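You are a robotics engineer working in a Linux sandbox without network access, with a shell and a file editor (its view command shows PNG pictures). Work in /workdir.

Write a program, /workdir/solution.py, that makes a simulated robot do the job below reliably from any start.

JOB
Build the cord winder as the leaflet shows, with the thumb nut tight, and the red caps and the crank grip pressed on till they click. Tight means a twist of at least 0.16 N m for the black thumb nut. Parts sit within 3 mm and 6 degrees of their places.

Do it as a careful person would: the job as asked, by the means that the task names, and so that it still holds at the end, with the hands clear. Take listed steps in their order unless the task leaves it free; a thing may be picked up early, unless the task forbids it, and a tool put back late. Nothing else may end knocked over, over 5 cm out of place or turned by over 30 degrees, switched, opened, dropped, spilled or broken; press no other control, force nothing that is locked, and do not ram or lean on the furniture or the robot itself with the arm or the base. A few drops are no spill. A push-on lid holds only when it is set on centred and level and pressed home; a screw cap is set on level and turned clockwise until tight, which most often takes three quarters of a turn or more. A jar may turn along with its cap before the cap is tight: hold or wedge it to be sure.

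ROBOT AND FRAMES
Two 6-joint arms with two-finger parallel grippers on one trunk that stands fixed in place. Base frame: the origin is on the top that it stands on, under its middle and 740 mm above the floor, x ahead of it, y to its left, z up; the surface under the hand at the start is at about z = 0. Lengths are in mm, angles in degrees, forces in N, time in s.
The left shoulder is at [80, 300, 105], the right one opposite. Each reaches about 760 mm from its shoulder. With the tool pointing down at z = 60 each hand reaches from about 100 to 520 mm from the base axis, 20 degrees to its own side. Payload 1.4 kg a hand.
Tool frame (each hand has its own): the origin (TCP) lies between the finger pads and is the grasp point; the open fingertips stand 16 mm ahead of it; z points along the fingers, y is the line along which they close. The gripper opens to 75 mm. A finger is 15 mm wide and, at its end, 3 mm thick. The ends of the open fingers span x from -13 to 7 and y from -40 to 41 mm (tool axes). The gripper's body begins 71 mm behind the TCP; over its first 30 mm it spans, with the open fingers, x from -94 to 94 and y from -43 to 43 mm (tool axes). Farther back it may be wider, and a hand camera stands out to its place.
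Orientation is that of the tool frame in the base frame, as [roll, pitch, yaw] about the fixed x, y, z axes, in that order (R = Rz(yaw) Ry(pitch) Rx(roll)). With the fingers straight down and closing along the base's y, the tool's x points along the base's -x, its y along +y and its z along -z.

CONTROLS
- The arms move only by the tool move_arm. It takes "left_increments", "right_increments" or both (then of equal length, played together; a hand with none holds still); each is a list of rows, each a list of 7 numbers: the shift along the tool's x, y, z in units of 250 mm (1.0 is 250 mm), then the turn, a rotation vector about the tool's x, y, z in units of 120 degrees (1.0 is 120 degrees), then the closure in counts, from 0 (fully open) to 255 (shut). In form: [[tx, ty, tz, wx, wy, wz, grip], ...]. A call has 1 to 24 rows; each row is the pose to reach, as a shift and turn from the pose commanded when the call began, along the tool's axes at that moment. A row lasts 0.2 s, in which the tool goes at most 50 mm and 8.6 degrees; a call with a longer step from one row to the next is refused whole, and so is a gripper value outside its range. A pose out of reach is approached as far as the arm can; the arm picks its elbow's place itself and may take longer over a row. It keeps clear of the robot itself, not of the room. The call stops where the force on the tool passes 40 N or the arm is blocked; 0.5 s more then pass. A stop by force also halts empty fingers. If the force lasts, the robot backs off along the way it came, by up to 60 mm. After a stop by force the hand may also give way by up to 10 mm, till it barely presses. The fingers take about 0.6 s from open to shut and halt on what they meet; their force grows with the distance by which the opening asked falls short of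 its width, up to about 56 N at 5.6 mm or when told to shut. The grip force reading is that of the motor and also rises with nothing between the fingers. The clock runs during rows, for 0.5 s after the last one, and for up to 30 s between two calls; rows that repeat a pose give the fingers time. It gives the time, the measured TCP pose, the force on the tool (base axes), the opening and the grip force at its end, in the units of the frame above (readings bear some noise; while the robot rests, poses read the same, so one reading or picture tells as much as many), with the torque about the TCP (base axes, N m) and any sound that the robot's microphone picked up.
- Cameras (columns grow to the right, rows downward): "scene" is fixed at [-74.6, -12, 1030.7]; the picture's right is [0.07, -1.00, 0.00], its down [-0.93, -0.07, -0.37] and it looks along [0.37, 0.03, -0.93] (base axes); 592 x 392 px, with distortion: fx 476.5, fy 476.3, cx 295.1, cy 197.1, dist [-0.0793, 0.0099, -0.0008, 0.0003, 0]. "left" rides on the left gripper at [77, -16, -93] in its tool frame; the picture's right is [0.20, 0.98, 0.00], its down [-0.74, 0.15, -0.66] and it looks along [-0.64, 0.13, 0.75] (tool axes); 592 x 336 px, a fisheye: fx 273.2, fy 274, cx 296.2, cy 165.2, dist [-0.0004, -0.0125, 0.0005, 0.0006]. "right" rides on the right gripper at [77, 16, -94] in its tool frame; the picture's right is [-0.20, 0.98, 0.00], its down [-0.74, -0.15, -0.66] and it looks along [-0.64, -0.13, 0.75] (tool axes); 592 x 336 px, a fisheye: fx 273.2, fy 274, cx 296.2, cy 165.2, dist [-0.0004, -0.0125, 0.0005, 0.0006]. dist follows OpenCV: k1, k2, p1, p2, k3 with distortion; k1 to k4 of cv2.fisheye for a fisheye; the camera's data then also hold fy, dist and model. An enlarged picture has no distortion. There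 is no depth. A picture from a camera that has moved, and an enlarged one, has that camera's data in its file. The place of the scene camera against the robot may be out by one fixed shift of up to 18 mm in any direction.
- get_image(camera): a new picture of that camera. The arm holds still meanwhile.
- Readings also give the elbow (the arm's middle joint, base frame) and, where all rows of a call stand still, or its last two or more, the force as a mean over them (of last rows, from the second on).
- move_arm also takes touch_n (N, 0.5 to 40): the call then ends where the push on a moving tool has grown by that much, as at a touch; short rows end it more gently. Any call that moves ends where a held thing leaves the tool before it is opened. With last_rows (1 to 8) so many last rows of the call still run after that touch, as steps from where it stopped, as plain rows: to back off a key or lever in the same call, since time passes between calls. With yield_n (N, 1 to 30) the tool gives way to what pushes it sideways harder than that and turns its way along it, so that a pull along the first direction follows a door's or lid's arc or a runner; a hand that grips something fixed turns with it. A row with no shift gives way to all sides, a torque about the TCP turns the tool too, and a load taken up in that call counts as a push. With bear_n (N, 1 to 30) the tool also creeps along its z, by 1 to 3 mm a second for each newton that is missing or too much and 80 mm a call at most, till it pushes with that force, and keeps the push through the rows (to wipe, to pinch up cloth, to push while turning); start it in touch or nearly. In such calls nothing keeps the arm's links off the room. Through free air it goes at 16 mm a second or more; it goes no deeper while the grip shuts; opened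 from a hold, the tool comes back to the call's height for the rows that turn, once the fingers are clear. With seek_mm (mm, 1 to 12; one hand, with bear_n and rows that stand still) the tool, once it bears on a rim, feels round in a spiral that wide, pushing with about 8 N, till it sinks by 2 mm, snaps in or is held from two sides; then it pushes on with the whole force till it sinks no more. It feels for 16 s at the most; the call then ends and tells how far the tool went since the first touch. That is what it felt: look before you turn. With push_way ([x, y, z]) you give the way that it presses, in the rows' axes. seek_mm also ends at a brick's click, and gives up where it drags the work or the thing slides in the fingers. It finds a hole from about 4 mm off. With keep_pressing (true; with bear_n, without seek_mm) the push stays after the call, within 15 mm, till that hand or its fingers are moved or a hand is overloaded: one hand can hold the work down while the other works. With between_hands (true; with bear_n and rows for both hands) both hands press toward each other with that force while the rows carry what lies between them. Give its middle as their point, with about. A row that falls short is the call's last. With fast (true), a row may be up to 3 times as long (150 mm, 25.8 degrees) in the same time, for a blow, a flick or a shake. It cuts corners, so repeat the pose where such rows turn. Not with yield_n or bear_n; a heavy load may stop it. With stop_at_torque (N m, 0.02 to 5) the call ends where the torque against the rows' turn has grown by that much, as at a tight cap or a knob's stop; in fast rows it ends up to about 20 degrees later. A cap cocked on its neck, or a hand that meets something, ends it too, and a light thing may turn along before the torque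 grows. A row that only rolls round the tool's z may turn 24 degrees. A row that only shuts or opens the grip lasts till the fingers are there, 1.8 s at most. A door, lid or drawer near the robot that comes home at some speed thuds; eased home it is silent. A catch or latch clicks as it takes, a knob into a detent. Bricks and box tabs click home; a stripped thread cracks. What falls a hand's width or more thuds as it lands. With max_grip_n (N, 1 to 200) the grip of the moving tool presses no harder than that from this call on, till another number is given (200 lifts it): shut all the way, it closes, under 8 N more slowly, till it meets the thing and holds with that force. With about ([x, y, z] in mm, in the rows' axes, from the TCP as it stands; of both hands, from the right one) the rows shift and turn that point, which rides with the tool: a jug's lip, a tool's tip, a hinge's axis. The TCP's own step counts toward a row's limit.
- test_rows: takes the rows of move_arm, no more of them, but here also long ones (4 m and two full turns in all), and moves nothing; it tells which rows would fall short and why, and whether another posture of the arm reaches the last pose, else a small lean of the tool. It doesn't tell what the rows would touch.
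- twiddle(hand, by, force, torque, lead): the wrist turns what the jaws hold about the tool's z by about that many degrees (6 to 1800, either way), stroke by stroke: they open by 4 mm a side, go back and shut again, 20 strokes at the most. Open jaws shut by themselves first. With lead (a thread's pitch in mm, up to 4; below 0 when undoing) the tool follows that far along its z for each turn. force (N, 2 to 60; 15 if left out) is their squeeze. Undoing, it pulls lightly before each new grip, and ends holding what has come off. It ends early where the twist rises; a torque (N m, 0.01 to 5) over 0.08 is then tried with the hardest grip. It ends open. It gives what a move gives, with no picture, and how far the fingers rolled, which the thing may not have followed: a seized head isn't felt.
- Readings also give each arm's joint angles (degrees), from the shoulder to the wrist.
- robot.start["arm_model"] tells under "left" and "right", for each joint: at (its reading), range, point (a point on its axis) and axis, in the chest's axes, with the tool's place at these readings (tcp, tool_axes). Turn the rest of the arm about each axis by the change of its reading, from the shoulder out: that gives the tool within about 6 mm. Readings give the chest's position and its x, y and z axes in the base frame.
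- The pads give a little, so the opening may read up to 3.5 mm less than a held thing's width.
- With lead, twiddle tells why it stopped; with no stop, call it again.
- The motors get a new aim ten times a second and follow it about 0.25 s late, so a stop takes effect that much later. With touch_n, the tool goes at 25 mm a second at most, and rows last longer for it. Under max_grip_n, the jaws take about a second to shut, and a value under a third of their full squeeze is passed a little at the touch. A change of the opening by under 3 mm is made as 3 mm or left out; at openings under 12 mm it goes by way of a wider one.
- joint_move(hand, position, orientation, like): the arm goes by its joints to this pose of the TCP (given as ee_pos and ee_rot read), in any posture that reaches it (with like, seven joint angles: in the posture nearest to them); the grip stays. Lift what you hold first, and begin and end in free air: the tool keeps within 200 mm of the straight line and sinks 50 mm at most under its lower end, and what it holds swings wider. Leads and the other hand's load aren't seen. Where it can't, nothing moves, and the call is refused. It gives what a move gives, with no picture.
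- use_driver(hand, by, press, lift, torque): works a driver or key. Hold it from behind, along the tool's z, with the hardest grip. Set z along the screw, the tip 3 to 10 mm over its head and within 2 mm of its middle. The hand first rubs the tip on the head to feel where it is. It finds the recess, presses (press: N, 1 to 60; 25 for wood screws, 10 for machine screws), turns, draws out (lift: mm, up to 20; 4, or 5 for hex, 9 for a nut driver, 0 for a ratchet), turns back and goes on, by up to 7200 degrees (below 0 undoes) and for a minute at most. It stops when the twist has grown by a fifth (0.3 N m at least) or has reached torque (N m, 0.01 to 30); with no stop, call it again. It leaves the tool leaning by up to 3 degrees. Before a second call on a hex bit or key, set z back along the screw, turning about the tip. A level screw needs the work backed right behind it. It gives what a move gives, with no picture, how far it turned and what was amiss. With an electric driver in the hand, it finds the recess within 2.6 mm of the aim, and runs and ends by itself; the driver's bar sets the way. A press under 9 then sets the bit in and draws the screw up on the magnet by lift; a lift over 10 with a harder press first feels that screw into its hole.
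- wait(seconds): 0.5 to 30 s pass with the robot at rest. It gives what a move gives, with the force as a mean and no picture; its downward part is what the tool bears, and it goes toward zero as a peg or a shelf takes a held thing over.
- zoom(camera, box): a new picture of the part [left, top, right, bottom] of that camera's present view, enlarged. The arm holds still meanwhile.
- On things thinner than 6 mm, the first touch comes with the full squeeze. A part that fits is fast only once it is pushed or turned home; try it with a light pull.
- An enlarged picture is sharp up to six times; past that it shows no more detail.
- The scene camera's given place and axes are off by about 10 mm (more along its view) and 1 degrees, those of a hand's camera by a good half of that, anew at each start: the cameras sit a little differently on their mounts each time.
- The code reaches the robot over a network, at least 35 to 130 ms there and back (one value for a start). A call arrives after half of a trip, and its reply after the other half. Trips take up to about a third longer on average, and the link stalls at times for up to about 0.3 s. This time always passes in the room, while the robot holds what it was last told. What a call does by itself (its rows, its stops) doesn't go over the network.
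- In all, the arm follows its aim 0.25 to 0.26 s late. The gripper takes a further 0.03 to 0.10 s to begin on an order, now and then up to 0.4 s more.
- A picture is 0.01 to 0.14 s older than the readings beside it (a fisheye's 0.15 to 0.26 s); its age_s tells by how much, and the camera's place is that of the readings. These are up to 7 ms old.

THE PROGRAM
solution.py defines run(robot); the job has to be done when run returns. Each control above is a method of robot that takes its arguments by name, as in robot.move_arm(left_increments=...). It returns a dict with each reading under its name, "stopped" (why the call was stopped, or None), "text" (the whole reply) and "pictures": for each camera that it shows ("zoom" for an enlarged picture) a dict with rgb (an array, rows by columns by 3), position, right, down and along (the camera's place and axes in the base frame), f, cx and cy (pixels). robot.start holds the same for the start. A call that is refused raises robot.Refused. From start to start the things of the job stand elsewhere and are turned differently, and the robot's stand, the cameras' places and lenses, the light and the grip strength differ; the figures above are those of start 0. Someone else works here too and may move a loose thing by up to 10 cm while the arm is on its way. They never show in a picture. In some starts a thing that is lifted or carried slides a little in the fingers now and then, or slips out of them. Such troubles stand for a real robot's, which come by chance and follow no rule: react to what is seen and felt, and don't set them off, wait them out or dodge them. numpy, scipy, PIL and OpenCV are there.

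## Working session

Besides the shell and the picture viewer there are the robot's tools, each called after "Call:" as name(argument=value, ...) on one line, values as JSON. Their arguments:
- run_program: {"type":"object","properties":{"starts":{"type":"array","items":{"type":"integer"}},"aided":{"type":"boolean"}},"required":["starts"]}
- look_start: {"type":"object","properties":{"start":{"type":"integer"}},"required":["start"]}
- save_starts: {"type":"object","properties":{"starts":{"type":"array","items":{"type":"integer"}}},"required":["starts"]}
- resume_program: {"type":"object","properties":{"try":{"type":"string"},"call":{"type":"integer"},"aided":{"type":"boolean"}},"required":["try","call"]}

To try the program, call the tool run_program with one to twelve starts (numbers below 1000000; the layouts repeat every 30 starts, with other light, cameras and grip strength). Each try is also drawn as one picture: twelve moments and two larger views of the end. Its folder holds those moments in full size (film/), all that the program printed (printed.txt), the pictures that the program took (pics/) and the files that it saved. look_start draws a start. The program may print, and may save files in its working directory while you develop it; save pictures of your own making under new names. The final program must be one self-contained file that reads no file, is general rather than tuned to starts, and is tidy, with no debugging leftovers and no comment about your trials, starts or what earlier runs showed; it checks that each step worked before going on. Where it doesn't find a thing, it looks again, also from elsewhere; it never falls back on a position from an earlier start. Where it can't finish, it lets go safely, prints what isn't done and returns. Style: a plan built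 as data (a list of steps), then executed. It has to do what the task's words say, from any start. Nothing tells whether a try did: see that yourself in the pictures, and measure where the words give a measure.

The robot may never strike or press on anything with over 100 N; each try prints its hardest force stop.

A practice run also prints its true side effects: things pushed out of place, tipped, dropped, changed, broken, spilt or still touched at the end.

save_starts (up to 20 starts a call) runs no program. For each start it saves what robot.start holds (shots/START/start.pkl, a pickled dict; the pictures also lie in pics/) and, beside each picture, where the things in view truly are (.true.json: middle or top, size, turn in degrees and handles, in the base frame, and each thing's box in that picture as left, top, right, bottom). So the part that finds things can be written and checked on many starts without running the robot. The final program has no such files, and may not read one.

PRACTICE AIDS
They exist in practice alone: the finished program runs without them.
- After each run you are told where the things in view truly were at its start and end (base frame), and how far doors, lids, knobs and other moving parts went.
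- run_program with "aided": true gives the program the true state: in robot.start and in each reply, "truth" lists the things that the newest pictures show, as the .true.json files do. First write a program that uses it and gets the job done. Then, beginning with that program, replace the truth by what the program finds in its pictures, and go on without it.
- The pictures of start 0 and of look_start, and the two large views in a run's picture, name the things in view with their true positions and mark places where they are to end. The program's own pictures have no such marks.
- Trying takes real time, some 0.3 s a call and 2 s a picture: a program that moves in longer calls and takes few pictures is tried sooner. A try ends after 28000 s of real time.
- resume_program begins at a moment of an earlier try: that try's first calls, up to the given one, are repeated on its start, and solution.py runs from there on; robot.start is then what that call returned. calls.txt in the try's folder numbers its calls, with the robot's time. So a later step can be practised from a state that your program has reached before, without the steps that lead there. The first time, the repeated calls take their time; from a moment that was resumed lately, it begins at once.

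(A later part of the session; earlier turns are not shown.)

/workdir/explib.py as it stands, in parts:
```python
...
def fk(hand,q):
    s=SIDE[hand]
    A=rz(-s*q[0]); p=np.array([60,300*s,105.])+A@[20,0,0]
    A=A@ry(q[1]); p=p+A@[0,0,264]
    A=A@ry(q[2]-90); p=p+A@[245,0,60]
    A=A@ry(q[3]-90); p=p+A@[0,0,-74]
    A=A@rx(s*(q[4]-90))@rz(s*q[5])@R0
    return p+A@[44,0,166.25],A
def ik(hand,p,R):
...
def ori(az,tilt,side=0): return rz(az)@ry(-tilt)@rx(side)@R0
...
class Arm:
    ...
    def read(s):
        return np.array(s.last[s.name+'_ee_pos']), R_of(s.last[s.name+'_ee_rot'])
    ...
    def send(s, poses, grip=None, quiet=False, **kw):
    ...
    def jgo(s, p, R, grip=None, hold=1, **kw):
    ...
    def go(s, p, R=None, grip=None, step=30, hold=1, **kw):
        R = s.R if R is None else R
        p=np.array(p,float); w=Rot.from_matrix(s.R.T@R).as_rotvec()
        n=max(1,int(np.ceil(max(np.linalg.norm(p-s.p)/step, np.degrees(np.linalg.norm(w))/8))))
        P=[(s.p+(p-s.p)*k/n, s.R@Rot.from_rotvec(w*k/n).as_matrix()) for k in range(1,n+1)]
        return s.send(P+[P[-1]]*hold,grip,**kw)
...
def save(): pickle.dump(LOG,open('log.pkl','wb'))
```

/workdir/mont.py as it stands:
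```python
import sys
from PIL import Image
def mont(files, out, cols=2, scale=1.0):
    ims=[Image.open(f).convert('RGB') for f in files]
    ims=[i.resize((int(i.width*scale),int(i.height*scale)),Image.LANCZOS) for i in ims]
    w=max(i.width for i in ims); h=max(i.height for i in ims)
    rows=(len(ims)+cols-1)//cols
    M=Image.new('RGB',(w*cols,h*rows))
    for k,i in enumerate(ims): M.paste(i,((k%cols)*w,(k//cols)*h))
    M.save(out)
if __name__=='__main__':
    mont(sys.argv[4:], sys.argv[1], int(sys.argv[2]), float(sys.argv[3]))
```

View /workdir/start0/pics/000_scene.png

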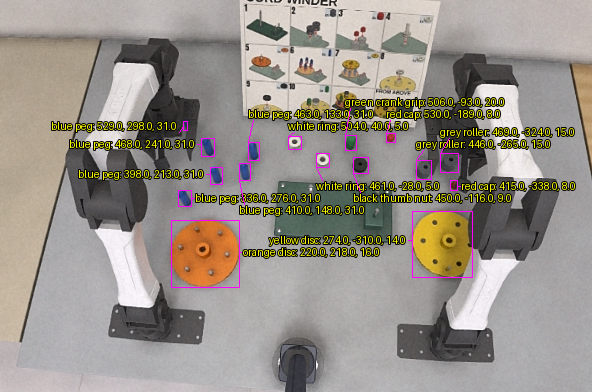

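```bash
cd /workdir && cat cal5.py cal4.py cal6.py && python3 -c "
import pickle
for s in (0,7):
    L=pickle.load(open(f'runs/005_start{s}/log.pkl','rb'))
    print([(i,e['tag'],e['hand']) for i,e in enumerate(L) if e['kind']=='pic'])
"; ls runs/001_start0/pics runs/003_start0/pics | head -60; cat shots/0/pics/000_scene.true.json | head -40
```

```text
exec(open('cal3.py').read().split("for run in (")[0])
from cal1 import *
from PIL import Image
g,VS0=pickle.load(open('tmp/cal2.pkl','rb'))
g=dict(lx=65,ly=131,h=14,r=2.5,sy=56,sx=0,bh=20,br=16,sr=6,sh=128,tr=4,th=142,ky=-86,kx=42,kw=20,kh=46,kr=3,py=-86,px=21,pr=4,ph=87,cx=55,cy=121,cr=4.5,ch=2.5)
VS=[]; groups={}
for run,e,p,R,ql in VS0:
    v=View(e['pic']); h=e['hand']; r=e['read']; tp,tR=np.array(r[h+'_ee_pos']),R_of(r[h+'_ee_rot'])
    if (run,h) not in groups: groups[run,h]=[]; cp,cR=tR.T@(v.p-tp),tR.T@v.R; prev=ik(h,[400,300*SIDE[h],170],ori(0,25))
    v.qq=ik(h,tp,v.R@cR.T); v.sg=np.sign(v.qq-prev); prev=v.qq; v.gv=grav(h,v.qq); v.cp,v.cR,v.h=cp,cR,h
    v.p,v.R,v.q=p*sc,R,ql; v.info=None; groups[run,h].append(v); VS.append(v)
def predict(v,x):
    y=x[3:]; tp,tR=fk(v.h,v.qq+y[:6]+y[12:18]*v.gv+y[18:24]*v.sg); Rb=rz(x[2])
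    return Rb.T@(tp+tR@(v.cp+y[6:9])-np.r_[x[:2],0]),Rb.T@tR@rv(np.radians(y[9:12]))@v.cR
X={k:np.r_[335,-56,np.zeros(25)] for k in groups}
keys=[k for k in g if k not in('ly','sx')]
for outer in range(3):
    for k,vs in groups.items():
        def res(x,raw=False):
            o=np.array([np.r_[(pr:=predict(v,x))[0]-v.p,Rot.from_matrix(pr[1]@v.R.T).as_rotvec(degrees=True)] for v in vs])
            if raw: return o
            return np.r_[(o/[.7,.7,.7,.15,.15,.15]*(np.array([v.q>.66 for v in vs])[:,None]*.9+.1)).ravel(),x[3:]/([3]*6+[4]*3+[.6]*3+[1]*12)]
        X[k]=least_squares(res,X[k],loss='soft_l1',max_nfev=15).x; o=res(X[k],True)
        print(k,o.std(0),np.median(np.abs(o),0)*1.48)
        if outer==2: print('   ',X[k][:3],X[k][3:9],X[k][9:15],X[k][15:21],X[k][21:])
        for v in vs: v.p,v.R=predict(v,X[k])
    if outer==2: break
    for it,w in enumerate([5,4,3,3,2.5,2,2,2,2,2,2,1.5,1.5,1.5]):
        B=base(g); V0=verts(g)
        dV=[[(a[0]-b[0])/.01 for a,b in zip(verts({**g,k:g[k]+.01}),V0)] for k in keys]
        H=np.eye(len(keys))*1.; bb=np.zeros(len(keys)); keep=[]
        for v in VS:
            S=samples(v,[B],3); d,ok=measure(v,S,w,0)
            gr=jac(v,S['X'],S['n']); Jc=-np.c_[gr,np.cross(S['X']-v.p,gr)]
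            Jg=np.zeros((len(d),len(keys)))
            for si in np.unique(S['solid']):
                m=S['solid']==si; e=S['e'][m]; t=S['t'][m][:,None]
                for k in range(len(keys)):
                    Jg[m,k]=np.sum(gr[m]*(dV[k][si][e[:,0]]*(1-t)+dV[k][si][e[:,1]]*t),1)
            wt=ok*np.clip(1-(d/w)**2,0,1)**2; v.q=wt.mean(); v.S,v.wt,v.d=S,wt,d
            A=np.linalg.inv(Jc.T@(Jc*wt[:,None])+np.diag([1/2**2]*3+[1/.01**2]*3)); C=Jc.T@(Jg*wt[:,None]); bc=Jc.T@(wt*d)
            keep.append((A,C,bc))
            H+=Jg.T@(Jg*wt[:,None])-C.T@A@C; bb+=Jg.T@(wt*d)-C.T@A@bc
        x=np.linalg.solve(H,bb)*(it>3)
        for k,dx in zip(keys,x): g[k]+=dx
        for v,(A,C,bc) in zip(VS,keep):
            y=A@(bc-C@x); v.p=v.p+y[:3]; v.R=rv(y[3:])@v.R
    print(np.mean([v.q for v in VS]),np.median(np.abs(np.concatenate([v.d[v.wt>0] for v in VS]))),{k:round(float(x),2) for k,x in g.items()})
exec(open('cal3.py').read().split("for run in (")[0])
run='004_start0'
for h in('left','right'):
    es=[v for v in VS if v[0]==run and v[1]['hand']==h]; D=[]; prev=None
    for _,e,p,R,ql in es:
        r=e['read']; tp,tR=np.array(r[h+'_ee_pos']),R_of(r[h+'_ee_rot']); v=View(e['pic'])
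        if prev is None: cp,cR=tR.T@(v.p-tp),tR.T@v.R; prev=1
        q=ik(h,tp,v.R@cR.T); D.append((q,p*sc,R,v))
    def res(x,raw=False):
        Rb=rv(np.radians(x[3:6])); pb=x[:3]; out=[]; y=x[7:]
        for q,p,R,v in D:
            tp,tR=fk(h,q+y[:6]); c=tp+tR@(cp+y[6:9]); C=tR@rv(np.radians(y[9:12]))@cR
            out.append(np.r_[c-(pb+Rb@p*(1+x[6]/100)),Rot.from_matrix(C@(Rb@R).T).as_rotvec(degrees=True)])
        out=np.array(out)
        if raw: return out
        return np.r_[(out/[.7,.7,.7,.15,.15,.15]).ravel(),y/([3]*6+[4]*3+[.6]*3)]
    r=least_squares(res,np.r_[330,-58,np.zeros(17)],loss='soft_l1'); o=res(r.x,True)
    print(h,r.x,o.std(0))
    for (q,p,R,v),oo in zip(D,o): print(oo,np.round(q),np.round(p),v.f,v.cx,v.cy)
exec(open('cal5.py').read().split("for outer in")[0])
g.update(h=16,r=3,sh=129,th=142.5,kh=47.5,ph=88)
B=base(g)
import sys
def armjac(v,x):
    p,R=predict(v,x); J=np.zeros((6,len(x)))
    for k in range(len(x)):
        y=x.copy(); y[k]+=1e-3; a,A=predict(v,y); J[:,k]=np.r_[a-p,Rot.from_matrix(A@R.T).as_rotvec()]/1e-3
    return J
PR=np.r_[30,30,10,[3]*6+[4]*3+[.6]*3+[.5]*6+[.2]*6]
for k,vs in groups.items():
    x=X[k]
    for it in range(6):
        H=np.diag(1/PR**2); b=-(x-np.r_[335,-56,np.zeros(25)])/PR**2
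        for v in vs:
            p,R=predict(v,x); J=armjac(v,x); e=np.r_[v.p-p,Rot.from_matrix(v.R@R.T).as_rotvec()]
            W=1/np.r_[[2]*3,[.006]*3]**2*(v.q>.62)/(1+(it>2)*np.sum((e/np.r_[[2]*3,[.006]*3])**2)/6)
            H+=J.T@(J*W[:,None]); b+=J.T@(W*e)
        x=x+np.linalg.solve(H,b)
    for v in vs: v.dev=np.zeros(6)
    for it,(w,sp) in enumerate([(8,.3),(6,.3),(5,.3),(4,.3),(4,.3),(3,.5),(3,.5),(2,1),(2,1),(2,1),(2,1)]):
        H=np.diag(1/PR**2); b=-(x-np.r_[335,-56,np.zeros(25)])/PR**2; keep=[]; Pd=np.diag(1/(sp*np.r_[[1]*3,[.005]*3])**2)
        for v in vs:
            p,R=predict(v,x); v.p=p+v.dev[:3]; v.R=rv(v.dev[3:])@R; J=armjac(v,x)
            S=samples(v,[B],3); d,ok=measure(v,S,w,0); gr=jac(v,S['X'],S['n']); Jc=-np.c_[gr,np.cross(S['X']-v.p,gr)]
            wt=ok*np.clip(1-(d/w)**2,0,1)**2; v.q=wt.mean(); v.S,v.wt,v.d=S,wt,d
            wt=wt/(w/2)**2
            Hc=Jc.T@(Jc*wt[:,None]); bc=Jc.T@(wt*d); A=np.linalg.inv(Hc+Pd); bd=bc-Pd@v.dev
            H+=J.T@(Hc-Hc@A@Hc)@J; b+=J.T@(bc-Hc@A@bd); keep.append((A,Hc@J,bd))
        dx=np.linalg.solve(H,b); x=x+dx
        for v,(A,C,bd) in zip(vs,keep): v.dev=v.dev+A@(bd-C@dx)
    o=np.array([v.dev for v in vs])*[1,1,1,57.3,57.3,57.3]
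    print(k,o.std(0),np.array([v.q for v in vs])); print('   ',x[:3],x[3:9],x[9:15],x[15:21],x[21:])
vs=groups['004_start0','left']
Image.fromarray(np.hstack([draw(v,v.S,scale=1.5,w=v.wt) for v in (vs[3],vs[6])])).save('tmp/a.png')
[(2, 'fing', 'left'), (4, 'fing', 'left'), (6, 'fing', 'left'), (8, 'fing', 'left'), (11, 'fing', 'right'), (13, 'fing', 'right'), (15, 'fing', 'right'), (17, 'fing', 'right'), (21, 'orange disc', 'left'), (24, 'orange disc', 'left'), (27, 'blue peg', 'left'), (31, 'blue peg', 'left'), (35, 'blue peg', 'left'), (38, 'blue peg', 'left'), (40, 'white ring', 'left'), (43, 'white ring', 'left'), (49, 'yellow disc', 'right'), (53, 'yellow disc', 'right'), (56, 'yellow disc', 'right'), (59, 'grey roller', 'right'), (63, 'grey roller', 'right'), (67, 'grey roller', 'right'), (71, 'grey roller', 'right'), (75, 'red cap', 'right'), (79, 'red cap', 'right'), (83, 'red cap', 'right'), (87, 'black thumb nut', 'right'), (91, 'black thumb nut', 'right'), (95, 'black thumb nut', 'right'), (98, 'green crank grip', 'right'), (100, 'green crank grip', 'right'), (103, 'green crank grip', 'right')]
[(2, 'fing', 'left'), (4, 'fing', 'left'), (6, 'fing', 'left'), (8, 'fing', 'left'), (11, 'fing', 'right'), (13, 'fing', 'right'), (15, 'fing', 'right'), (17, 'fing', 'right'), (21, 'orange disc', 'left'), (24, 'orange disc', 'left'), (27, 'blue peg', 'left'), (31, 'blue peg', 'left'), (35, 'blue peg', 'left'), (38, 'blue peg', 'left'), (40, 'white ring', 'left'), (42, 'white ring', 'left'), (45, 'white ring', 'left'), (51, 'yellow disc', 'right'), (55, 'yellow disc', 'right'), (58, 'yellow disc', 'right'), (61, 'grey roller', 'right'), (65, 'grey roller', 'right'), (69, 'grey roller', 'right'), (73, 'red cap', 'right'), (77, 'red cap', 'right'), (81, 'red cap', 'right'),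 (84, 'red cap', 'right'), (86, 'black thumb nut', 'right'), (88, 'black thumb nut', 'right'), (91, 'black thumb nut', 'right'), (95, 'green crank grip', 'right'), (99, 'green crank grip', 'right'), (103, 'green crank grip', 'right')]
runs/001_start0/pics:
000_left.json
000_left.png
000_right.json
000_right.png
000_scene.json
000_scene.png
001_zoom.json
001_zoom.png
002_zoom.json
002_zoom.png
003_zoom.json
003_zoom.png
004_zoom.json
004_zoom.png
005_zoom.json
005_zoom.png
006_zoom.json
006_zoom.png
007_zoom.json
007_zoom.png
008_zoom.json
008_zoom.png
009_zoom.json
009_zoom.png
010_zoom.json
010_zoom.png
011_zoom.json
011_zoom.png

runs/003_start0/pics:
000_left.json
000_left.png
000_right.json
000_right.png
000_scene.json
000_scene.png
003_left.json
003_left.png
004_right.json
004_right.png
006_right.json
006_right.png
007_zoom.json
007_zoom.png
008_zoom.json
008_zoom.png
009_zoom.json
009_zoom.png
012_right.json
012_right.png
013_zoom.json
013_zoom.png
015_right.json
015_right.png
043_right.json
043_right.png
046_right.json
046_right.png
049_left.json
{"time_s": 0.0, "things": [{"name": "orange disc", "centre": [220.0, 218.0, 16.0], "size": [150.0, 150.0, 32.0], "yaw": -95.0, "tilt": 0, "foot_top_z": [0.0, 32.0], "box": [171, 220, 239, 287]}, {"name": "yellow disc", "centre": [274.0, -310.0, 14.0], "size": [150.0, 150.0, 28.0], "yaw": -92.0, "tilt": 0, "foot_top_z": [0.0, 28.0], "box": [412, 211, 472, 277]}, {"name": "white ring", "centre": [504.0, 40.0, 5.0], "size": [30.0, 30.0, 10.0], "yaw": -77.0, "tilt": 0, "foot_top_z": [0.0, 10.0], "box": [288, 136, 301, 149]}, {"name": "white ring", "centre": [461.0, -28.0, 5.0], "size": [30.0, 30.0, 10.0], "yaw": -55.0, "tilt": 0, "foot_top_z": [0.0, 10.0], "box": [316, 153, 329, 167]}, {"name": "blue peg", "centre": [336.0, 276.0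, 31.0], "size": [20.0, 20.0, 62.0], "yaw": -78.0, "tilt": 0, "foot_top_z": [0.0, 62.0], "box": [178, 190, 191, 206]}, {"name": "blue peg", "centre": [398.0, 213.0, 31.0], "size": [20.0, 20.0, 62.0], "yaw": -121.0, "tilt": 0, "foot_top_z": [0.0, 62.0], "box": [210, 167, 222, 184]}, {"name": "blue peg", "centre": [463.0, 133.0, 31.0], "size": [20.0, 20.0, 62.0], "yaw": -80.0, "tilt": 0, "foot_top_z": [0.0, 62.0], "box": [248, 142, 259, 160]}, {"name": "blue peg", "centre": [529.0, 298.0, 31.0], "size": [20.0, 20.0, 62.0], "yaw": -121.0, "tilt": 0, "foot_top_z": [0.0, 62.0], "box": [183, 121, 187, 130]}, {"name": "blue peg", "centre": [468.0, 241.0, 31.0], "size": [20.0, 20.0, 62.0], "yaw": -53.0, "tilt": 0, "foot_top_z": [0.0, 62.0], "box": [201, 138, 214, 156]}, {"name": "blue peg", "centre": [410.0, 148.0, 31.0], "size": [20.0, 20.0, 62.0], "yaw": -58.0, "tilt": 0, "foot_top_z": [0.0, 62.0], "box": [239, 163, 250, 180]}, {"name": "grey roller", "centre": [446.0, -265.0, 15.0], "size": [34.0, 34.0, 30.0], "yaw": -83.0, "tilt": 0, "foot_top_z": [0.0, 30.0], "box": [416, 160, 431, 179]}, {"name": "grey roller", "centre": [469.0, -324.0, 15.0], "size": [34.0, 34.0, 30.0], "yaw": -93.0, "tilt": 0, "foot_top_z": [0.0, 30.0], "box": [440, 153, 458, 172]}, {"name": "black thumb nut", "centre": [450.0, -116.0, 9.0], "size": [35.0, 35.0, 18.0], "yaw": -111.0, "tilt": 0, "foot_top_z": [0.0, 18.0], "box": [353, 157, 368, 173]}, {"name": "green crank grip", "centre": [506.0, -93.0, 20.0], "size": [22.0, 22.0, 40.0], "yaw": -108.0, "tilt": 0, "foot_top_z": [0.0, 40.0], "box": [345, 135, 356, 150]}, {"name": "red cap", "centre": [415.0, -338.0, 8.0], "size": [18.0, 18.0, 16.0], "yaw": -60.0, "tilt": 0, "foot_top_z": [0.0, 16.0], "box": [450, 180, 457, 190]}, {"name": "red cap", "centre":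 [530.0, -189.0, 8.0], "size": [18.0, 18.0, 16.0], "yaw": -108.0, "tilt": 0, "foot_top_z": [0.0, 16.0], "box": [386, 133, 395, 142]}]}
```

```bash
cd /workdir && python3 -c "
import pickle, numpy as np
from PIL import Image
L=pickle.load(open('runs/005_start0/log.pkl','rb'))
idx=[21,24,27,40,49,53,59,63,75,87,91,98]
ims=[np.array(Image.fromarray(L[i]['pic']['rgb']).resize((400,400))) for i in idx]
Image.fromarray(np.vstack([np.hstack(ims[k:k+4]) for k in (0,4,8)])).save('tmp/a.png')
"; python3 -c "
import json,glob
for f in sorted(glob.glob('/workdir/runs/001_start0/pics/*zoom.json')):
    d=json.load(open(f)); print(f[-14:], {k:(round(v,1) if isinstance(v,float) else v) for k,v in d.items() if k in('f','cx','cy')})
"
```

```text
/001_zoom.json {'f': 1318.6, 'cx': 182.9, 'cy': 567.5}
/002_zoom.json {'f': 2747.8, 'cx': 325.9, 'cy': 1152.5}
/003_zoom.json {'f': 2710.7, 'cx': -195.1, 'cy': 1142.8}
/004_zoom.json {'f': 2792.9, 'cx': 326.1, 'cy': 839.6}
/005_zoom.json {'f': 2765.0, 'cx': -202.0, 'cy': 835.1}
/006_zoom.json {'f': 2160.8, 'cx': 114.0, 'cy': 169.1}
/007_zoom.json {'f': 2053.2, 'cx': 665.7, 'cy': -34.0}
/008_zoom.json {'f': 2038.1, 'cx': -375.4, 'cy': -12.8}
/009_zoom.json {'f': 2185.2, 'cx': 642.4, 'cy': 309.7}
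/010_zoom.json {'f': 2338.2, 'cx': 74.3, 'cy': 403.8}
/011_zoom.json {'f': 3077.0, 'cx': -648.8, 'cy': 373.3}
```

View /workdir/tmp/a.png

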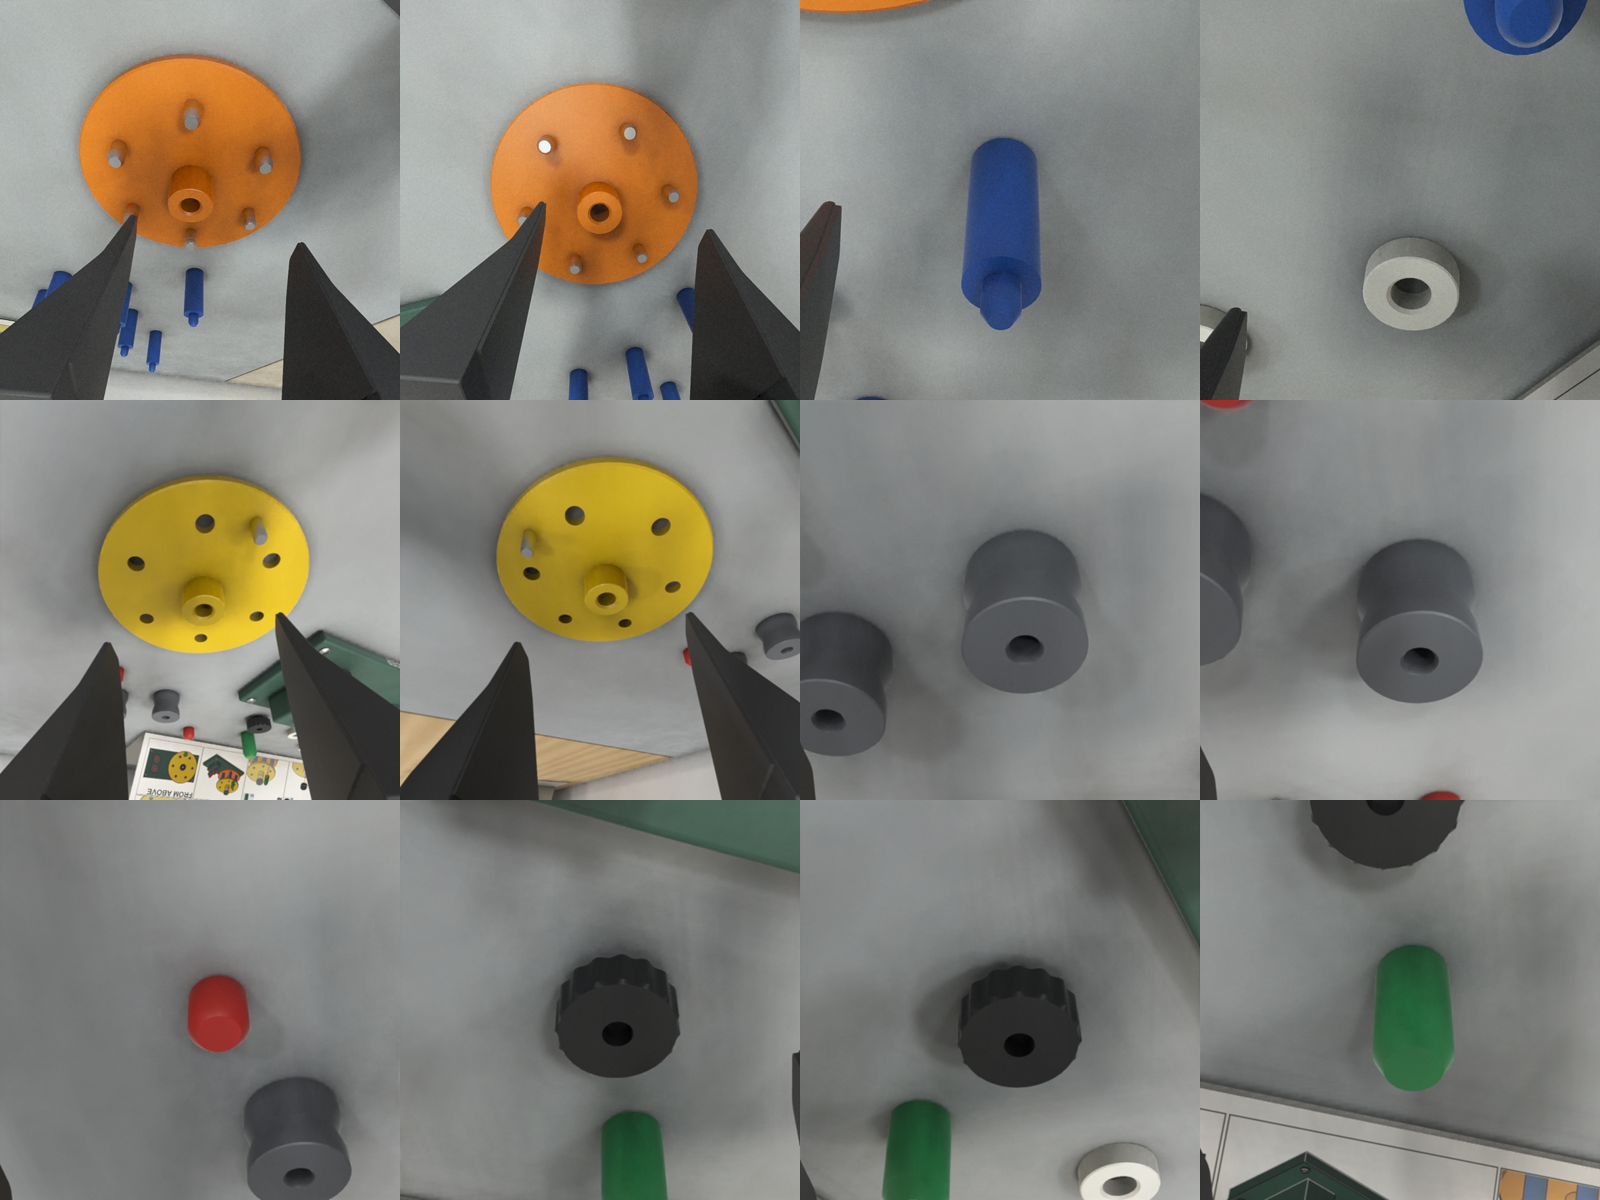

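```bash
cd /workdir && python3 mont.py tmp/a.png 2 1.2 runs/001_start0/pics/002_zoom.png runs/001_start0/pics/003_zoom.png runs/001_start0/pics/004_zoom.png runs/001_start0/pics/005_zoom.png; cat cal1.py | head -60
```

```text
from vis0 import *
from PIL import Image
import sys
G=dict(lx=65,ly=132,h=12,r=1.5,sy=56,sx=0,bh=17,br=15,sr=6,sh=122,tr=4,th=140,ky=-88,kx=42,kw=21,kh=42,kr=2,py=-88,px=22,pr=4,ph=82,cx=55,cy=122,cr=4.5,ch=2.5)
def verts(g):
    V=[(rbox([-g['lx'],-g['ly'],0],[g['lx'],g['ly'],g['h']],g['r']),'base'),
       (rbox([-g['kx'],g['ky']-g['kw'],5],[g['kx'],g['ky']+g['kw'],g['kh']],g['kr']),'base'),
       (lathe([(g['br'],8),(g['br'],g['bh'])],(g['sx'],g['sy'])),'base'),
       (lathe([(g['sr'],10),(g['sr'],g['sh']-1),(g['sr']-.7,g['sh'])],(g['sx'],g['sy'])),'steel'),
       (lathe([(g['tr'],110),(g['tr'],g['th']-1),(g['tr']-.7,g['th'])],(g['sx'],g['sy'])),'steel')]
    V+=[(lathe([(g['pr'],35),(g['pr'],g['ph']-1),(g['pr']-.7,g['ph'])],(s*g['px'],g['py'])),'steel') for s in(-1,1)]
    V+=[(lathe([(g['cr'],g['h']),(g['cr']*.9,g['h']+g['ch']*.45),(g['cr']*.5,g['h']+g['ch']*.9)],(a*g['cx'],b*g['cy']),16),'screw') for a in(-1,1) for b in(-1,1)]
    return V
def base(g,p=(0,0,0),R=np.eye(3)): return Body([Solid(v,c) for v,c in verts(g)],p,R)
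def green(view):
    im=view.img; lg=np.log(im+4); ch=lg[...,1]-lg[...,0]
    lum=im.mean(2); m=(lum>90)&(lum<220)
    return ch-np.median(ch[m])
def measure(view,S,w,coarse):
    if coarse:
        s,P=profiles(np.clip(view.gr,0.05,.35),S['U'],S['n'],w); g=-(np.roll(P,-2,1)-np.roll(P,2,1)); g[:,:2]=0; g[:,-2:]=0
        d,a=peak(s,g,w); return d,(a>.06)&(S['cin']=='base')&(S['cout']=='none')
    s,P=profiles(view.img,S['U'],S['n'],w+1); g=np.linalg.norm(P[:,2:]-P[:,:-2],axis=2)
    d,a=peak(s[1:-1],g,w*.7); return d,(a>7)&(S['cin']!=S['cout'])
def fitcam(view,B,sched):
    for w,coarse in sched:
        S=samples(view,[B]); d,ok=measure(view,S,w,coarse)
        g=jac(view,S['X'],S['n']); J=-np.c_[g,np.cross(S['X']-view.p,g)]
        x=np.zeros(6); Pr=np.diag([1/15**2]*3+[1/.1**2]*3)*(w*w if coarse else 1)
        for c in (w,w*.7,w*.5,w*.4):
            r=d-J@x; wt=ok*np.clip(1-(r/c)**2,0,1)**2
            x=np.linalg.solve(J.T@(J*wt[:,None])+Pr,J.T@(wt*d))
        view.p=view.p+x[:3]; view.R=rv(x[3:])@view.R
    return S,r,wt
def coarse(view,B):
    m=((view.gr>.2)&(view.gr<.8)&(view.img[...,2]<view.img[...,1]*1.15)).astype(np.float32)[::4,::4]
    M=np.zeros((148+60,148+60),np.uint8)
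    for s in B.solids[:2]:
        cv2.fillConvexPoly(M,cv2.convexHull((view.proj(s.v@B.R.T+B.p)/4+30).astype(np.int32)),1)
    r=cv2.matchTemplate(M.astype(np.float32),m-.35,cv2.TM_CCORR); j,i=np.unravel_index(r.argmax(),r.shape)
    u=view.proj(B.p)[0]; a=view.rays(u)[0]; b=view.rays(u+4*np.array([30-i,30-j]))[0]
    view.R=rv(np.cross(b,a))@view.R
if __name__=='__main__':
    out={}
    for run,p,yaw in (('004_start0',(305,-74,0),0.4),('004_start7',(float(sys.argv[1]),float(sys.argv[2]),0),float(sys.argv[3]))):
        B=base(G,p,rz(yaw)); ims=[]; out[run]=[]
        for e in pickle.load(open(f'runs/{run}/log.pkl','rb')):
            if e['kind']!='pic' or e['tag']!='base': continue
            v=View(e['pic']); v.gr=green(v); coarse(v,B)
            S,r,wt=fitcam(v,B,[(40,1),(30,1),(20,1),(14,1),(10,1),(6,1),(4,1),(3,0),(2,0),(2,0)])
            print(run[-1],e['hand'][0],v.p-v.p0,Rot.from_matrix(v.R@v.R0.T).as_rotvec(degrees=True),'%d %.2f'%(len(r),wt.mean()),end=' | ' if len(ims)%2==0 else '\n')
            ims.append(cv2.resize(draw(v,S,scale=1,w=wt),(400,400),interpolation=cv2.INTER_AREA)); out[run].append((e,v.p,v.R,wt.mean()))
        Image.fromarray(np.vstack([np.hstack(ims[k:k+16:4]) for k in (0,14,28)])).save(f'tmp/c{run[-1]}.png')
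        out[run]=(out[run],B.p,B.R)
    pickle.dump(out,open('tmp/cal1.pkl','wb'))
```

View /workdir/tmp/a.png

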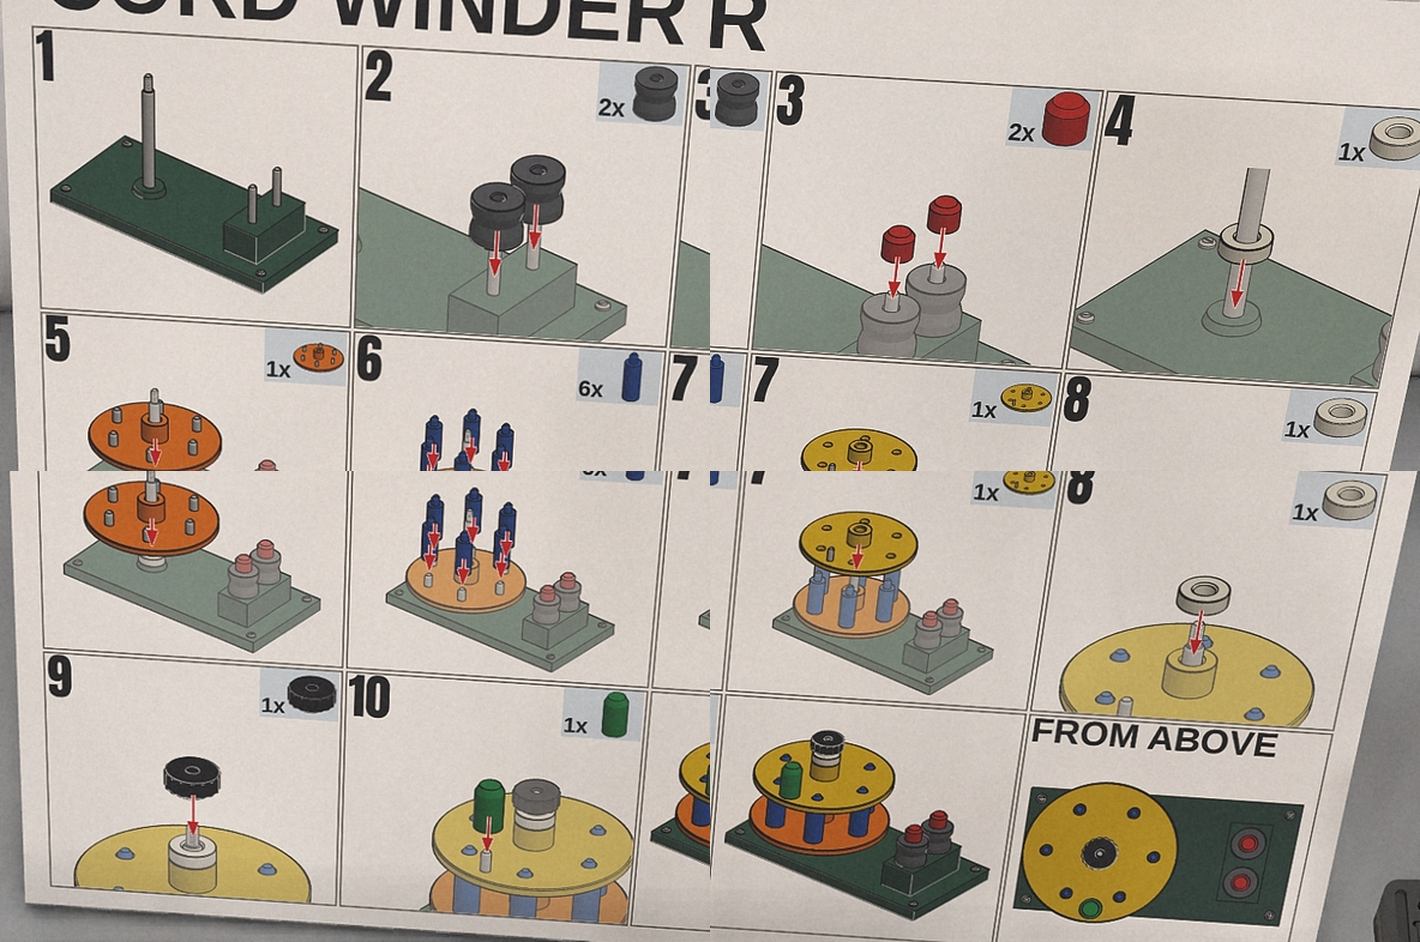

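```bash
cd /workdir && cat > exp_run.py <<'E'
def run(robot):
    out={}
    for h,p,R in (('left',[330,200,130],ori(-30,15)),('right',[420,-250,110],ori(10,20))):
        a=Arm(robot,h); a.go(a.p+[0,0,10],quiet=True); a.jgo(np.array(p,float),R,quiet=True)
        q0=ik(h,a.p,a.R); rec=[]
        seq=list(np.arange(1,11)*.25)+list(2.5-np.arange(1,21)*.25)+list(-2.5+np.arange(1,11)*.25)+[2,2,2,0,0,0,-2,-2,0,0]
        for d in seq:
            q=q0+d*np.array([1,-1,1,1,1,1]); r=a.send([fk(h,q)],quiet=True)
            rec.append(np.r_[q,ik(h,*a.read()),r[h+'_force'],r[h+'_torque'],r['t']])
        out[h]=np.array(rec)
        a.go(a.p+[0,0,30],quiet=True)
    pickle.dump(out,open('fr.pkl','wb')); print(r['text'])
E
cat explib.py exp_run.py > solution.py; python3 -c "
import pickle,numpy as np
from kin import *
for s in range(10):
    d=pickle.load(open(f'shots/{s}/start.pkl','rb'))
    o=[]
    for h in ('left','right'):
        p,R=fk(h,np.delete(d[h+'_joint angles'],2)); o.append(np.round(p-d[h+'_ee_pos'],1))
    print(s,o,d['chest position'],d['left_ee_pos'],d['right_ee_pos'])
import json
for s in range(10):
    t=json.load(open(f'shots/{s}/pics/000_scene.true.json'))['things']; print(s,[(x['name'],x['yaw']) for x in t if 'disc' in x['name']])
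"
```

```text
0 [array([ 0.1, -0.1, -0.2]), array([ 0.1, -0.2, -0.2])] [-0.1, 0.1, 105.0] [398.2, 295.6, 113.9] [396.6, -295.9, 120.2]
1 [array([ 0.3, -0.1, -0. ]), array([ 0.1,  0.3, -0.2])] [-0.1, -0.2, 104.9] [398.5, 296.2, 121.1] [396.5, -296.4, 121.5]
2 [array([-0.1, -0.4,  0.2]), array([-0.1, -0.3, -0.3])] [0.1, -0.0, 104.9] [395.9, 295.9, 114.6] [397.2, -295.5, 120.3]
3 [array([ 0.2, -0.3, -0.3]), array([ 0.1, -0. ,  0.4])] [-0.1, -0.1, 104.9] [396.8, 296.1, 115.3] [397.0, -296.0, 120.1]
4 [array([ 0.1, -0.2,  0.1]), array([-0.2,  0.2, -0.3])] [-0.2, -0.0, 105.0] [396.5, 296.0, 115.1] [396.5, -296.1, 120.4]
5 [array([-0. ,  0.3,  0. ]), array([-0.1,  0.2, -0.2])] [0.1, -0.0, 105.2] [396.9, 295.5, 128.4] [398.6, -296.7, 127.8]
6 [array([ 0. ,  0.1, -0.3]), array([ 0.3, -0. ,  0.5])] [0.1, -0.1, 104.9] [396.6, 295.4, 114.9] [397.6, -296.0, 119.8]
7 [array([0.2, 0.2, 0.4]), array([-0.4,  0.3, -0.4])] [0.1, 0.2, 105.0] [396.4, 296.2, 115.2] [396.7, -296.1, 120.5]
8 [array([-0. ,  0.1, -0.4]), array([ 0.1, -0.4,  0.3])] [0.1, -0.1, 105.0] [395.0, 295.4, 115.4] [396.5, -295.7, 120.7]
9 [array([-0.3,  0.5,  0.1]), array([-0.1, -0.3, -0.1])] [-0.0, 0.1, 105.0] [397.1, 295.0, 118.8] [396.8, -296.2, 120.1]
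0 [('orange disc', -95.0), ('yellow disc', -92.0)]
1 [('orange disc', -121.0), ('yellow disc', -118.0)]
2 [('orange disc', -124.0), ('yellow disc', -117.0)]
3 [('orange disc', -71.0), ('yellow disc', -104.0)]
4 [('orange disc', -97.0), ('yellow disc', -108.0)]
5 [('orange disc', -118.0), ('yellow disc', -115.0)]
6 [('orange disc', -72.0), ('yellow disc', -82.0)]
7 [('orange disc', -119.0), ('yellow disc', -57.0)]
8 [('orange disc', -108.0), ('yellow disc', -114.0)]
9 [('orange disc', -83.0), ('yellow disc', -96.0)]
```

Call:
run_program(starts=[0,7])

```text
start 0: the program ran to its end; ended at 82 s after 106 calls; force stops 0; side effects: none; picture: runs/007_start0/film.png
truly, at the start (base frame, mm): orange disc middle [220.0, 218.0, 16.0], turned -95.0 degrees; yellow disc middle [274.0, -310.0, 14.0], turned -92.0 degrees; white ring middle [504.0, 40.0, 5.0], turned -77.0 degrees; white ring middle [461.0, -28.0, 5.0], turned -55.0 degrees; blue peg middle [336.0, 276.0, 31.0], turned -78.0 degrees; blue peg middle [398.0, 213.0, 31.0], turned -121.0 degrees; blue peg middle [463.0, 133.0, 31.0], turned -80.0 degrees; blue peg middle [529.0, 298.0, 31.0], turned -121.0 degrees; blue peg middle [468.0, 241.0, 31.0], turned -53.0 degrees; blue peg middle [410.0, 148.0, 31.0], turned -58.0 degrees; grey roller middle [446.0, -265.0, 15.0], turned -83.0 degrees; grey roller middle [469.0, -324.0, 15.0], turned -93.0 degrees; black thumb nut middle [450.0, -116.0, 9.0], turned -111.0 degrees; green crank grip middle [506.0, -93.0, 20.0], turned -108.0 degrees; red cap middle [415.0, -338.0, 8.0], turned -60.0 degrees; red cap middle [530.0, -189.0, 8.0], turned -108.0 degrees
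truly, at the end (base frame, mm): orange disc middle [220.0, 218.0, 16.0], turned -95.0 degrees; yellow disc middle [274.0, -310.0, 14.0], turned -92.0 degrees; white ring middle [504.0, 40.0, 5.0], turned -77.0 degrees; white ring middle [461.0, -28.0, 5.0], turned -55.0 degrees; blue peg middle [336.0, 276.0, 31.0], turned -78.0 degrees; blue peg middle [398.0, 213.0, 31.0], turned -121.0 degrees; blue peg middle [463.0, 133.0, 31.0], turned -80.0 degrees; blue peg middle [529.0, 298.0, 31.0], turned -121.0 degrees; blue peg middle [468.0, 241.0, 31.0], turned -53.0 degrees; blue peg middle [410.0, 148.0, 31.0], turned -58.0 degrees; grey roller middle [446.0, -265.0, 15.0], turned -83.0 degrees; grey roller middle [469.0, -324.0, 15.0], turned -93.0 degrees; black thumb nut middle [450.0, -116.0, 9.0], turned -111.0 degrees; green crank grip middle [506.0, -93.0, 20.0], turned -108.0 degrees; red cap middle [415.0, -338.0, 8.0], turned -60.0 degrees; red cap middle [530.0, -189.0, 8.0], turned -108.0 degrees
t: 81.1
left_ee_pos: [329.0, 198.9, 156.5]
left_ee_rot: [-179.8, 14.4, 149.9]
left_force: [-0.2, 0.6, -2.0]
left_mean force: [0.15, 0.51, -1.62]
left_torque: [-0.02, -0.01, -0.01]
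left_width: 75.0
left_grip_force: 0.1
left_joint angles: [20.5, 0.0, 0.0, 96.6, 69.2, 87.4, -9.2]
left_elbow: [79.0, 293.2, 369.0]
right_ee_pos: [423.2, -250.6, 107.0]
right_ee_rot: [179.8, 19.9, -169.9]
right_force: [3.3, 0.1, 0.4]
right_mean force: [3.08, -0.14, 0.85]
right_torque: [0.01, -0.01, 0.03]
right_width: 75.0
right_grip_force: 0.1
right_joint angles: [7.5, 11.9, 0.0, 95.4, 52.9, 88.9, -2.4]
right_elbow: [134.0, -290.1, 363.0]
right joints allow a turn about the tool's z of: [120.0, -120.0]
chest position: [-0.1, 0.1, 105.0]
chest axes: [[1.0, 0.0, 0.0], [0.0, 1.0, 0.0], [0.0, 0.0, 1.0]]

start 7: the program ran to its end; ended at 88 s after 106 calls; force stops 0; side effects: none; picture: runs/007_start7/film.png
truly, at the start (base frame, mm): orange disc middle [230.0, 218.0, 16.0], turned -119.0 degrees; yellow disc middle [254.0, -323.0, 14.0], turned -57.0 degrees; white ring middle [463.0, 82.0, 5.0], turned -100.0 degrees; white ring middle [438.0, 28.0, 5.0], turned -69.0 degrees; blue peg middle [382.0, 240.0, 31.0], turned -80.0 degrees; blue peg middle [377.0, 185.0, 31.0], turned -121.0 degrees; blue peg middle [366.0, 125.0, 31.0], turned -86.0 degrees; blue peg middle [550.0, 237.0, 31.0], turned -79.0 degrees; blue peg middle [508.0, 226.0, 31.0], turned -86.0 degrees; blue peg middle [450.0, 133.0, 31.0], turned -91.0 degrees; grey roller middle [406.0, -243.0, 15.0], turned -126.0 degrees; grey roller middle [438.0, -314.0, 15.0], turned -113.0 degrees; black thumb nut middle [480.0, -76.0, 9.0], turned -100.0 degrees; green crank grip middle [464.0, -126.0, 20.0], turned -90.0 degrees; red cap middle [480.0, -244.0, 8.0], turned -58.0 degrees; red cap middle [385.0, -305.0, 8.0], turned -105.0 degrees
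truly, at the end (base frame, mm): orange disc middle [230.0, 218.0, 16.0], turned -119.0 degrees; yellow disc middle [254.0, -323.0, 14.0], turned -57.0 degrees; white ring middle [463.0, 82.0, 5.0], turned -100.0 degrees; white ring middle [438.0, 28.0, 5.0], turned -69.0 degrees; blue peg middle [382.0, 240.0, 31.0], turned -80.0 degrees; blue peg middle [377.0, 185.0, 31.0], turned -121.0 degrees; blue peg middle [366.0, 125.0, 31.0], turned -86.0 degrees; blue peg middle [550.0, 237.0, 31.0], turned -79.0 degrees; blue peg middle [508.0, 226.0, 31.0], turned -86.0 degrees; blue peg middle [450.0, 133.0, 31.0], turned -91.0 degrees; grey roller middle [406.0, -243.0, 15.0], turned -126.0 degrees; grey roller middle [438.0, -314.0, 15.0], turned -113.0 degrees; black thumb nut middle [480.0, -76.0, 9.0], turned -100.0 degrees; green crank grip middle [464.0, -126.0, 20.0], turned -90.0 degrees; red cap middle [480.0, -244.0, 8.0], turned -58.0 degrees; red cap middle [385.0, -305.0, 8.0], turned -105.0 degrees
t: 86.9
left_ee_pos: [328.8, 201.0, 155.1]
left_ee_rot: [-179.6, 14.6, 149.9]
left_force: [0.4, 0.7, -2.2]
left_mean force: [-0.08, 0.41, -1.35]
left_torque: [-0.02, -0.06, -0.04]
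left_width: 75.1
left_grip_force: 0.1
left_joint angles: [20.1, -0.4, 0.0, 97.3, 68.7, 87.1, -9.7]
left_elbow: [77.1, 294.0, 369.0]
right_ee_pos: [422.2, -249.0, 109.2]
right_ee_rot: [179.8, 20.3, -170.0]
right_force: [3.0, -1.2, 0.6]
right_mean force: [3.34, -0.32, 0.6]
right_torque: [0.04, -0.03, 0.08]
right_width: 75.1
right_grip_force: 0.1
right_joint angles: [7.8, 11.3, 0.0, 95.6, 52.8, 89.1, -2.0]
right_elbow: [131.1, -289.9, 364.0]
right joints allow a turn about the tool's z of: [120.0, -120.0]
chest position: [0.1, 0.2, 105.0]
chest axes: [[1.0, 0.0, 0.0], [0.0, 1.0, 0.0], [0.0, 0.0, 1.0]]
```

```bash
cd /workdir && python3 -c "
import matplotlib; print(matplotlib.__version__)" ; cat > plot.py <<'E'
import numpy as np, cv2
def panel(series,w=320,h=240,title=''):
    im=np.full((h,w,3),255,np.uint8); allp=np.vstack([np.c_[x,y] for x,y in series]); lo,hi=np.nanmin(allp,0),np.nanmax(allp,0); sp=np.maximum(hi-lo,1e-9)
    cols=[(200,0,0),(0,130,0),(0,0,220),(200,120,0),(150,0,150),(0,150,150)]
    for k,(x,y) in enumerate(series):
        P=np.c_[10+(np.array(x)-lo[0])/sp[0]*(w-20),h-20-(np.array(y)-lo[1])/sp[1]*(h-40)].astype(np.int32)
        cv2.polylines(im,[P],False,cols[k%6],1,cv2.LINE_AA)
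        for p in P: cv2.circle(im,tuple(int(v) for v in p),2,cols[k%6],-1)
    cv2.putText(im,f'{title} y {lo[1]:.2f}..{hi[1]:.2f}',(5,13),0,.42,(0,0,0),1,cv2.LINE_AA); cv2.putText(im,f'x {lo[0]:.2f}..{hi[0]:.2f}',(5,h-4),0,.4,(0,0,0),1,cv2.LINE_AA)
    cv2.rectangle(im,(0,0),(w-1,h-1),(180,180,180)); return im
E
python3 -c "
import pickle,numpy as np
from plot import *
from PIL import Image
rows=[]
for s in (0,7):
    d=pickle.load(open(f'runs/007_start{s}/fr.pkl','rb'))
    for h in d:
        a=d[h]; rows.append(np.hstack([panel([(a[:40,j]-a[-1,j],a[:40,6+j]-a[-1,j]),(a[40:,j]-a[-1,j],a[40:,6+j]-a[-1,j])],260,240,f'{s}{h[0]} J{j+1}') for j in range(6)]))
Image.fromarray(np.vstack(rows)).save('tmp/a.png')
np.set_printoptions(precision=2,suppress=True,linewidth=200)
a=d['left']; print(np.c_[a[:,0]-a[-1,0],a[:,6:12]-a[:,:6],a[:,12:18]][[0,1,2,3,4,5,8,9,10,11,12,13,14,15,16,17,18,19,28,29,40,41,42,43,44,45,46,47]])
"
```

```text
[[ 0.25 -0.25  0.51 -0.27  0.01 -0.19  0.02  2.8  -0.2   1.4   0.02  0.03  0.02]
 [ 0.5  -0.17  0.43 -0.27 -0.09 -0.3  -0.11 -0.4   1.2  -0.3  -0.01 -0.06 -0.04]
 [ 0.75 -0.2   0.47 -0.33 -0.06 -0.27 -0.25  1.    0.    0.2  -0.04 -0.06 -0.07]
 [ 1.   -0.31  0.65 -0.4  -0.3  -0.6  -0.46  4.6  -0.3   1.7  -0.03  0.02 -0.06]
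 [ 1.25 -0.16  0.43 -0.29 -0.32 -0.28 -0.14  0.1  -0.9  -0.1  -0.01 -0.07 -0.01]
 [ 1.5  -0.17  0.47 -0.21 -0.51 -0.39 -0.36  3.5   0.1   0.6  -0.03  0.   -0.03]
 [ 2.25  0.05  0.31 -0.02 -0.6  -0.14 -0.28  1.8   0.9   0.8  -0.04 -0.03 -0.05]
 [ 2.5  -0.14  0.16  0.17 -0.7  -0.26 -0.09  2.6  -0.2   0.3  -0.05  0.01 -0.07]
 [ 2.25  0.01  0.    0.35 -0.37 -0.    0.15  0.9  -0.9  -0.7  -0.03 -0.02  0.01]
 [ 2.    0.2  -0.22  0.55 -0.1   0.24  0.35 -2.2   0.5  -0.6  -0.04 -0.01  0.01]
 [ 1.75  0.2  -0.39  0.7   0.1   0.15  0.06 -3.3  -0.2  -2.1   0.05  0.    0.  ]
 [ 1.5   0.39 -0.26  0.5   0.32  0.4   0.36 -4.2  -0.1  -2.4   0.04 -0.02  0.03]
 [ 1.25  0.1  -0.48  0.65  0.21  0.11  0.29 -2.4   0.9  -2.1   0.02  0.    0.02]
 [ 1.    0.19 -0.33  0.41  0.44  0.41  0.39 -2.    0.9  -1.5   0.03  0.01  0.03]
 [ 0.75 -0.11 -0.36  0.46  0.35  0.01 -0.18 -1.6   0.1  -0.7   0.06  0.02  0.04]
 [ 0.5   0.09 -0.26  0.52  0.52  0.36  0.02 -3.3   1.3  -1.1   0.06  0.02  0.  ]
 [ 0.25  0.24 -0.48  0.72  0.09  0.6   0.3  -2.2  -0.3  -1.1   0.05  0.04  0.  ]
 [ 0.    0.1  -0.63  0.83  0.07  0.25 -0.01 -4.    1.3  -2.4   0.06 -0.01  0.01]
 [-2.25 -0.02 -0.52  0.76  0.08  0.14  0.17 -2.4   1.   -0.7   0.05 -0.01  0.01]
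 [-2.5   0.25 -0.39  0.53  0.4   0.49  0.44 -3.7   0.5  -1.5   0.02  0.01  0.  ]
 [ 2.   -0.33  0.26 -0.17 -0.58 -0.5  -0.63  1.7   1.2   1.   -0.06  0.01  0.  ]
 [ 2.   -0.29  0.2  -0.08 -0.42 -0.39 -0.31  0.7   0.3   0.9  -0.01 -0.04  0.  ]
 [ 2.   -0.29  0.2  -0.08 -0.42 -0.39 -0.31  0.    0.8  -1.3  -0.04 -0.02 -0.03]
 [ 0.   -0.04 -0.73  0.95 -0.05  0.2  -0.14 -3.    0.8  -1.6   0.04  0.04  0.02]
 [ 0.    0.01 -0.59  0.79 -0.05  0.31 -0.09 -2.8   0.7  -1.3   0.03 -0.01  0.04]
 [ 0.    0.01 -0.59  0.79 -0.05  0.31 -0.09 -2.7   0.6  -0.8   0.04  0.02  0.01]
 [-2.    0.16 -0.74  1.1  -0.09  0.43  0.22 -4.4   0.8  -2.3   0.05  0.01  0.05]
 [-2.    0.09 -0.76  1.06 -0.14  0.42  0.26 -4.   -0.4  -1.7   0.04  0.04  0.03]]Traceback (most recent call last):
  File "<string>", line 2, in <module>
    import matplotlib; print(matplotlib.__version__)
    ^^^^^^^^^^^^^^^^^
ModuleNotFoundError: No module named 'matplotlib'
```

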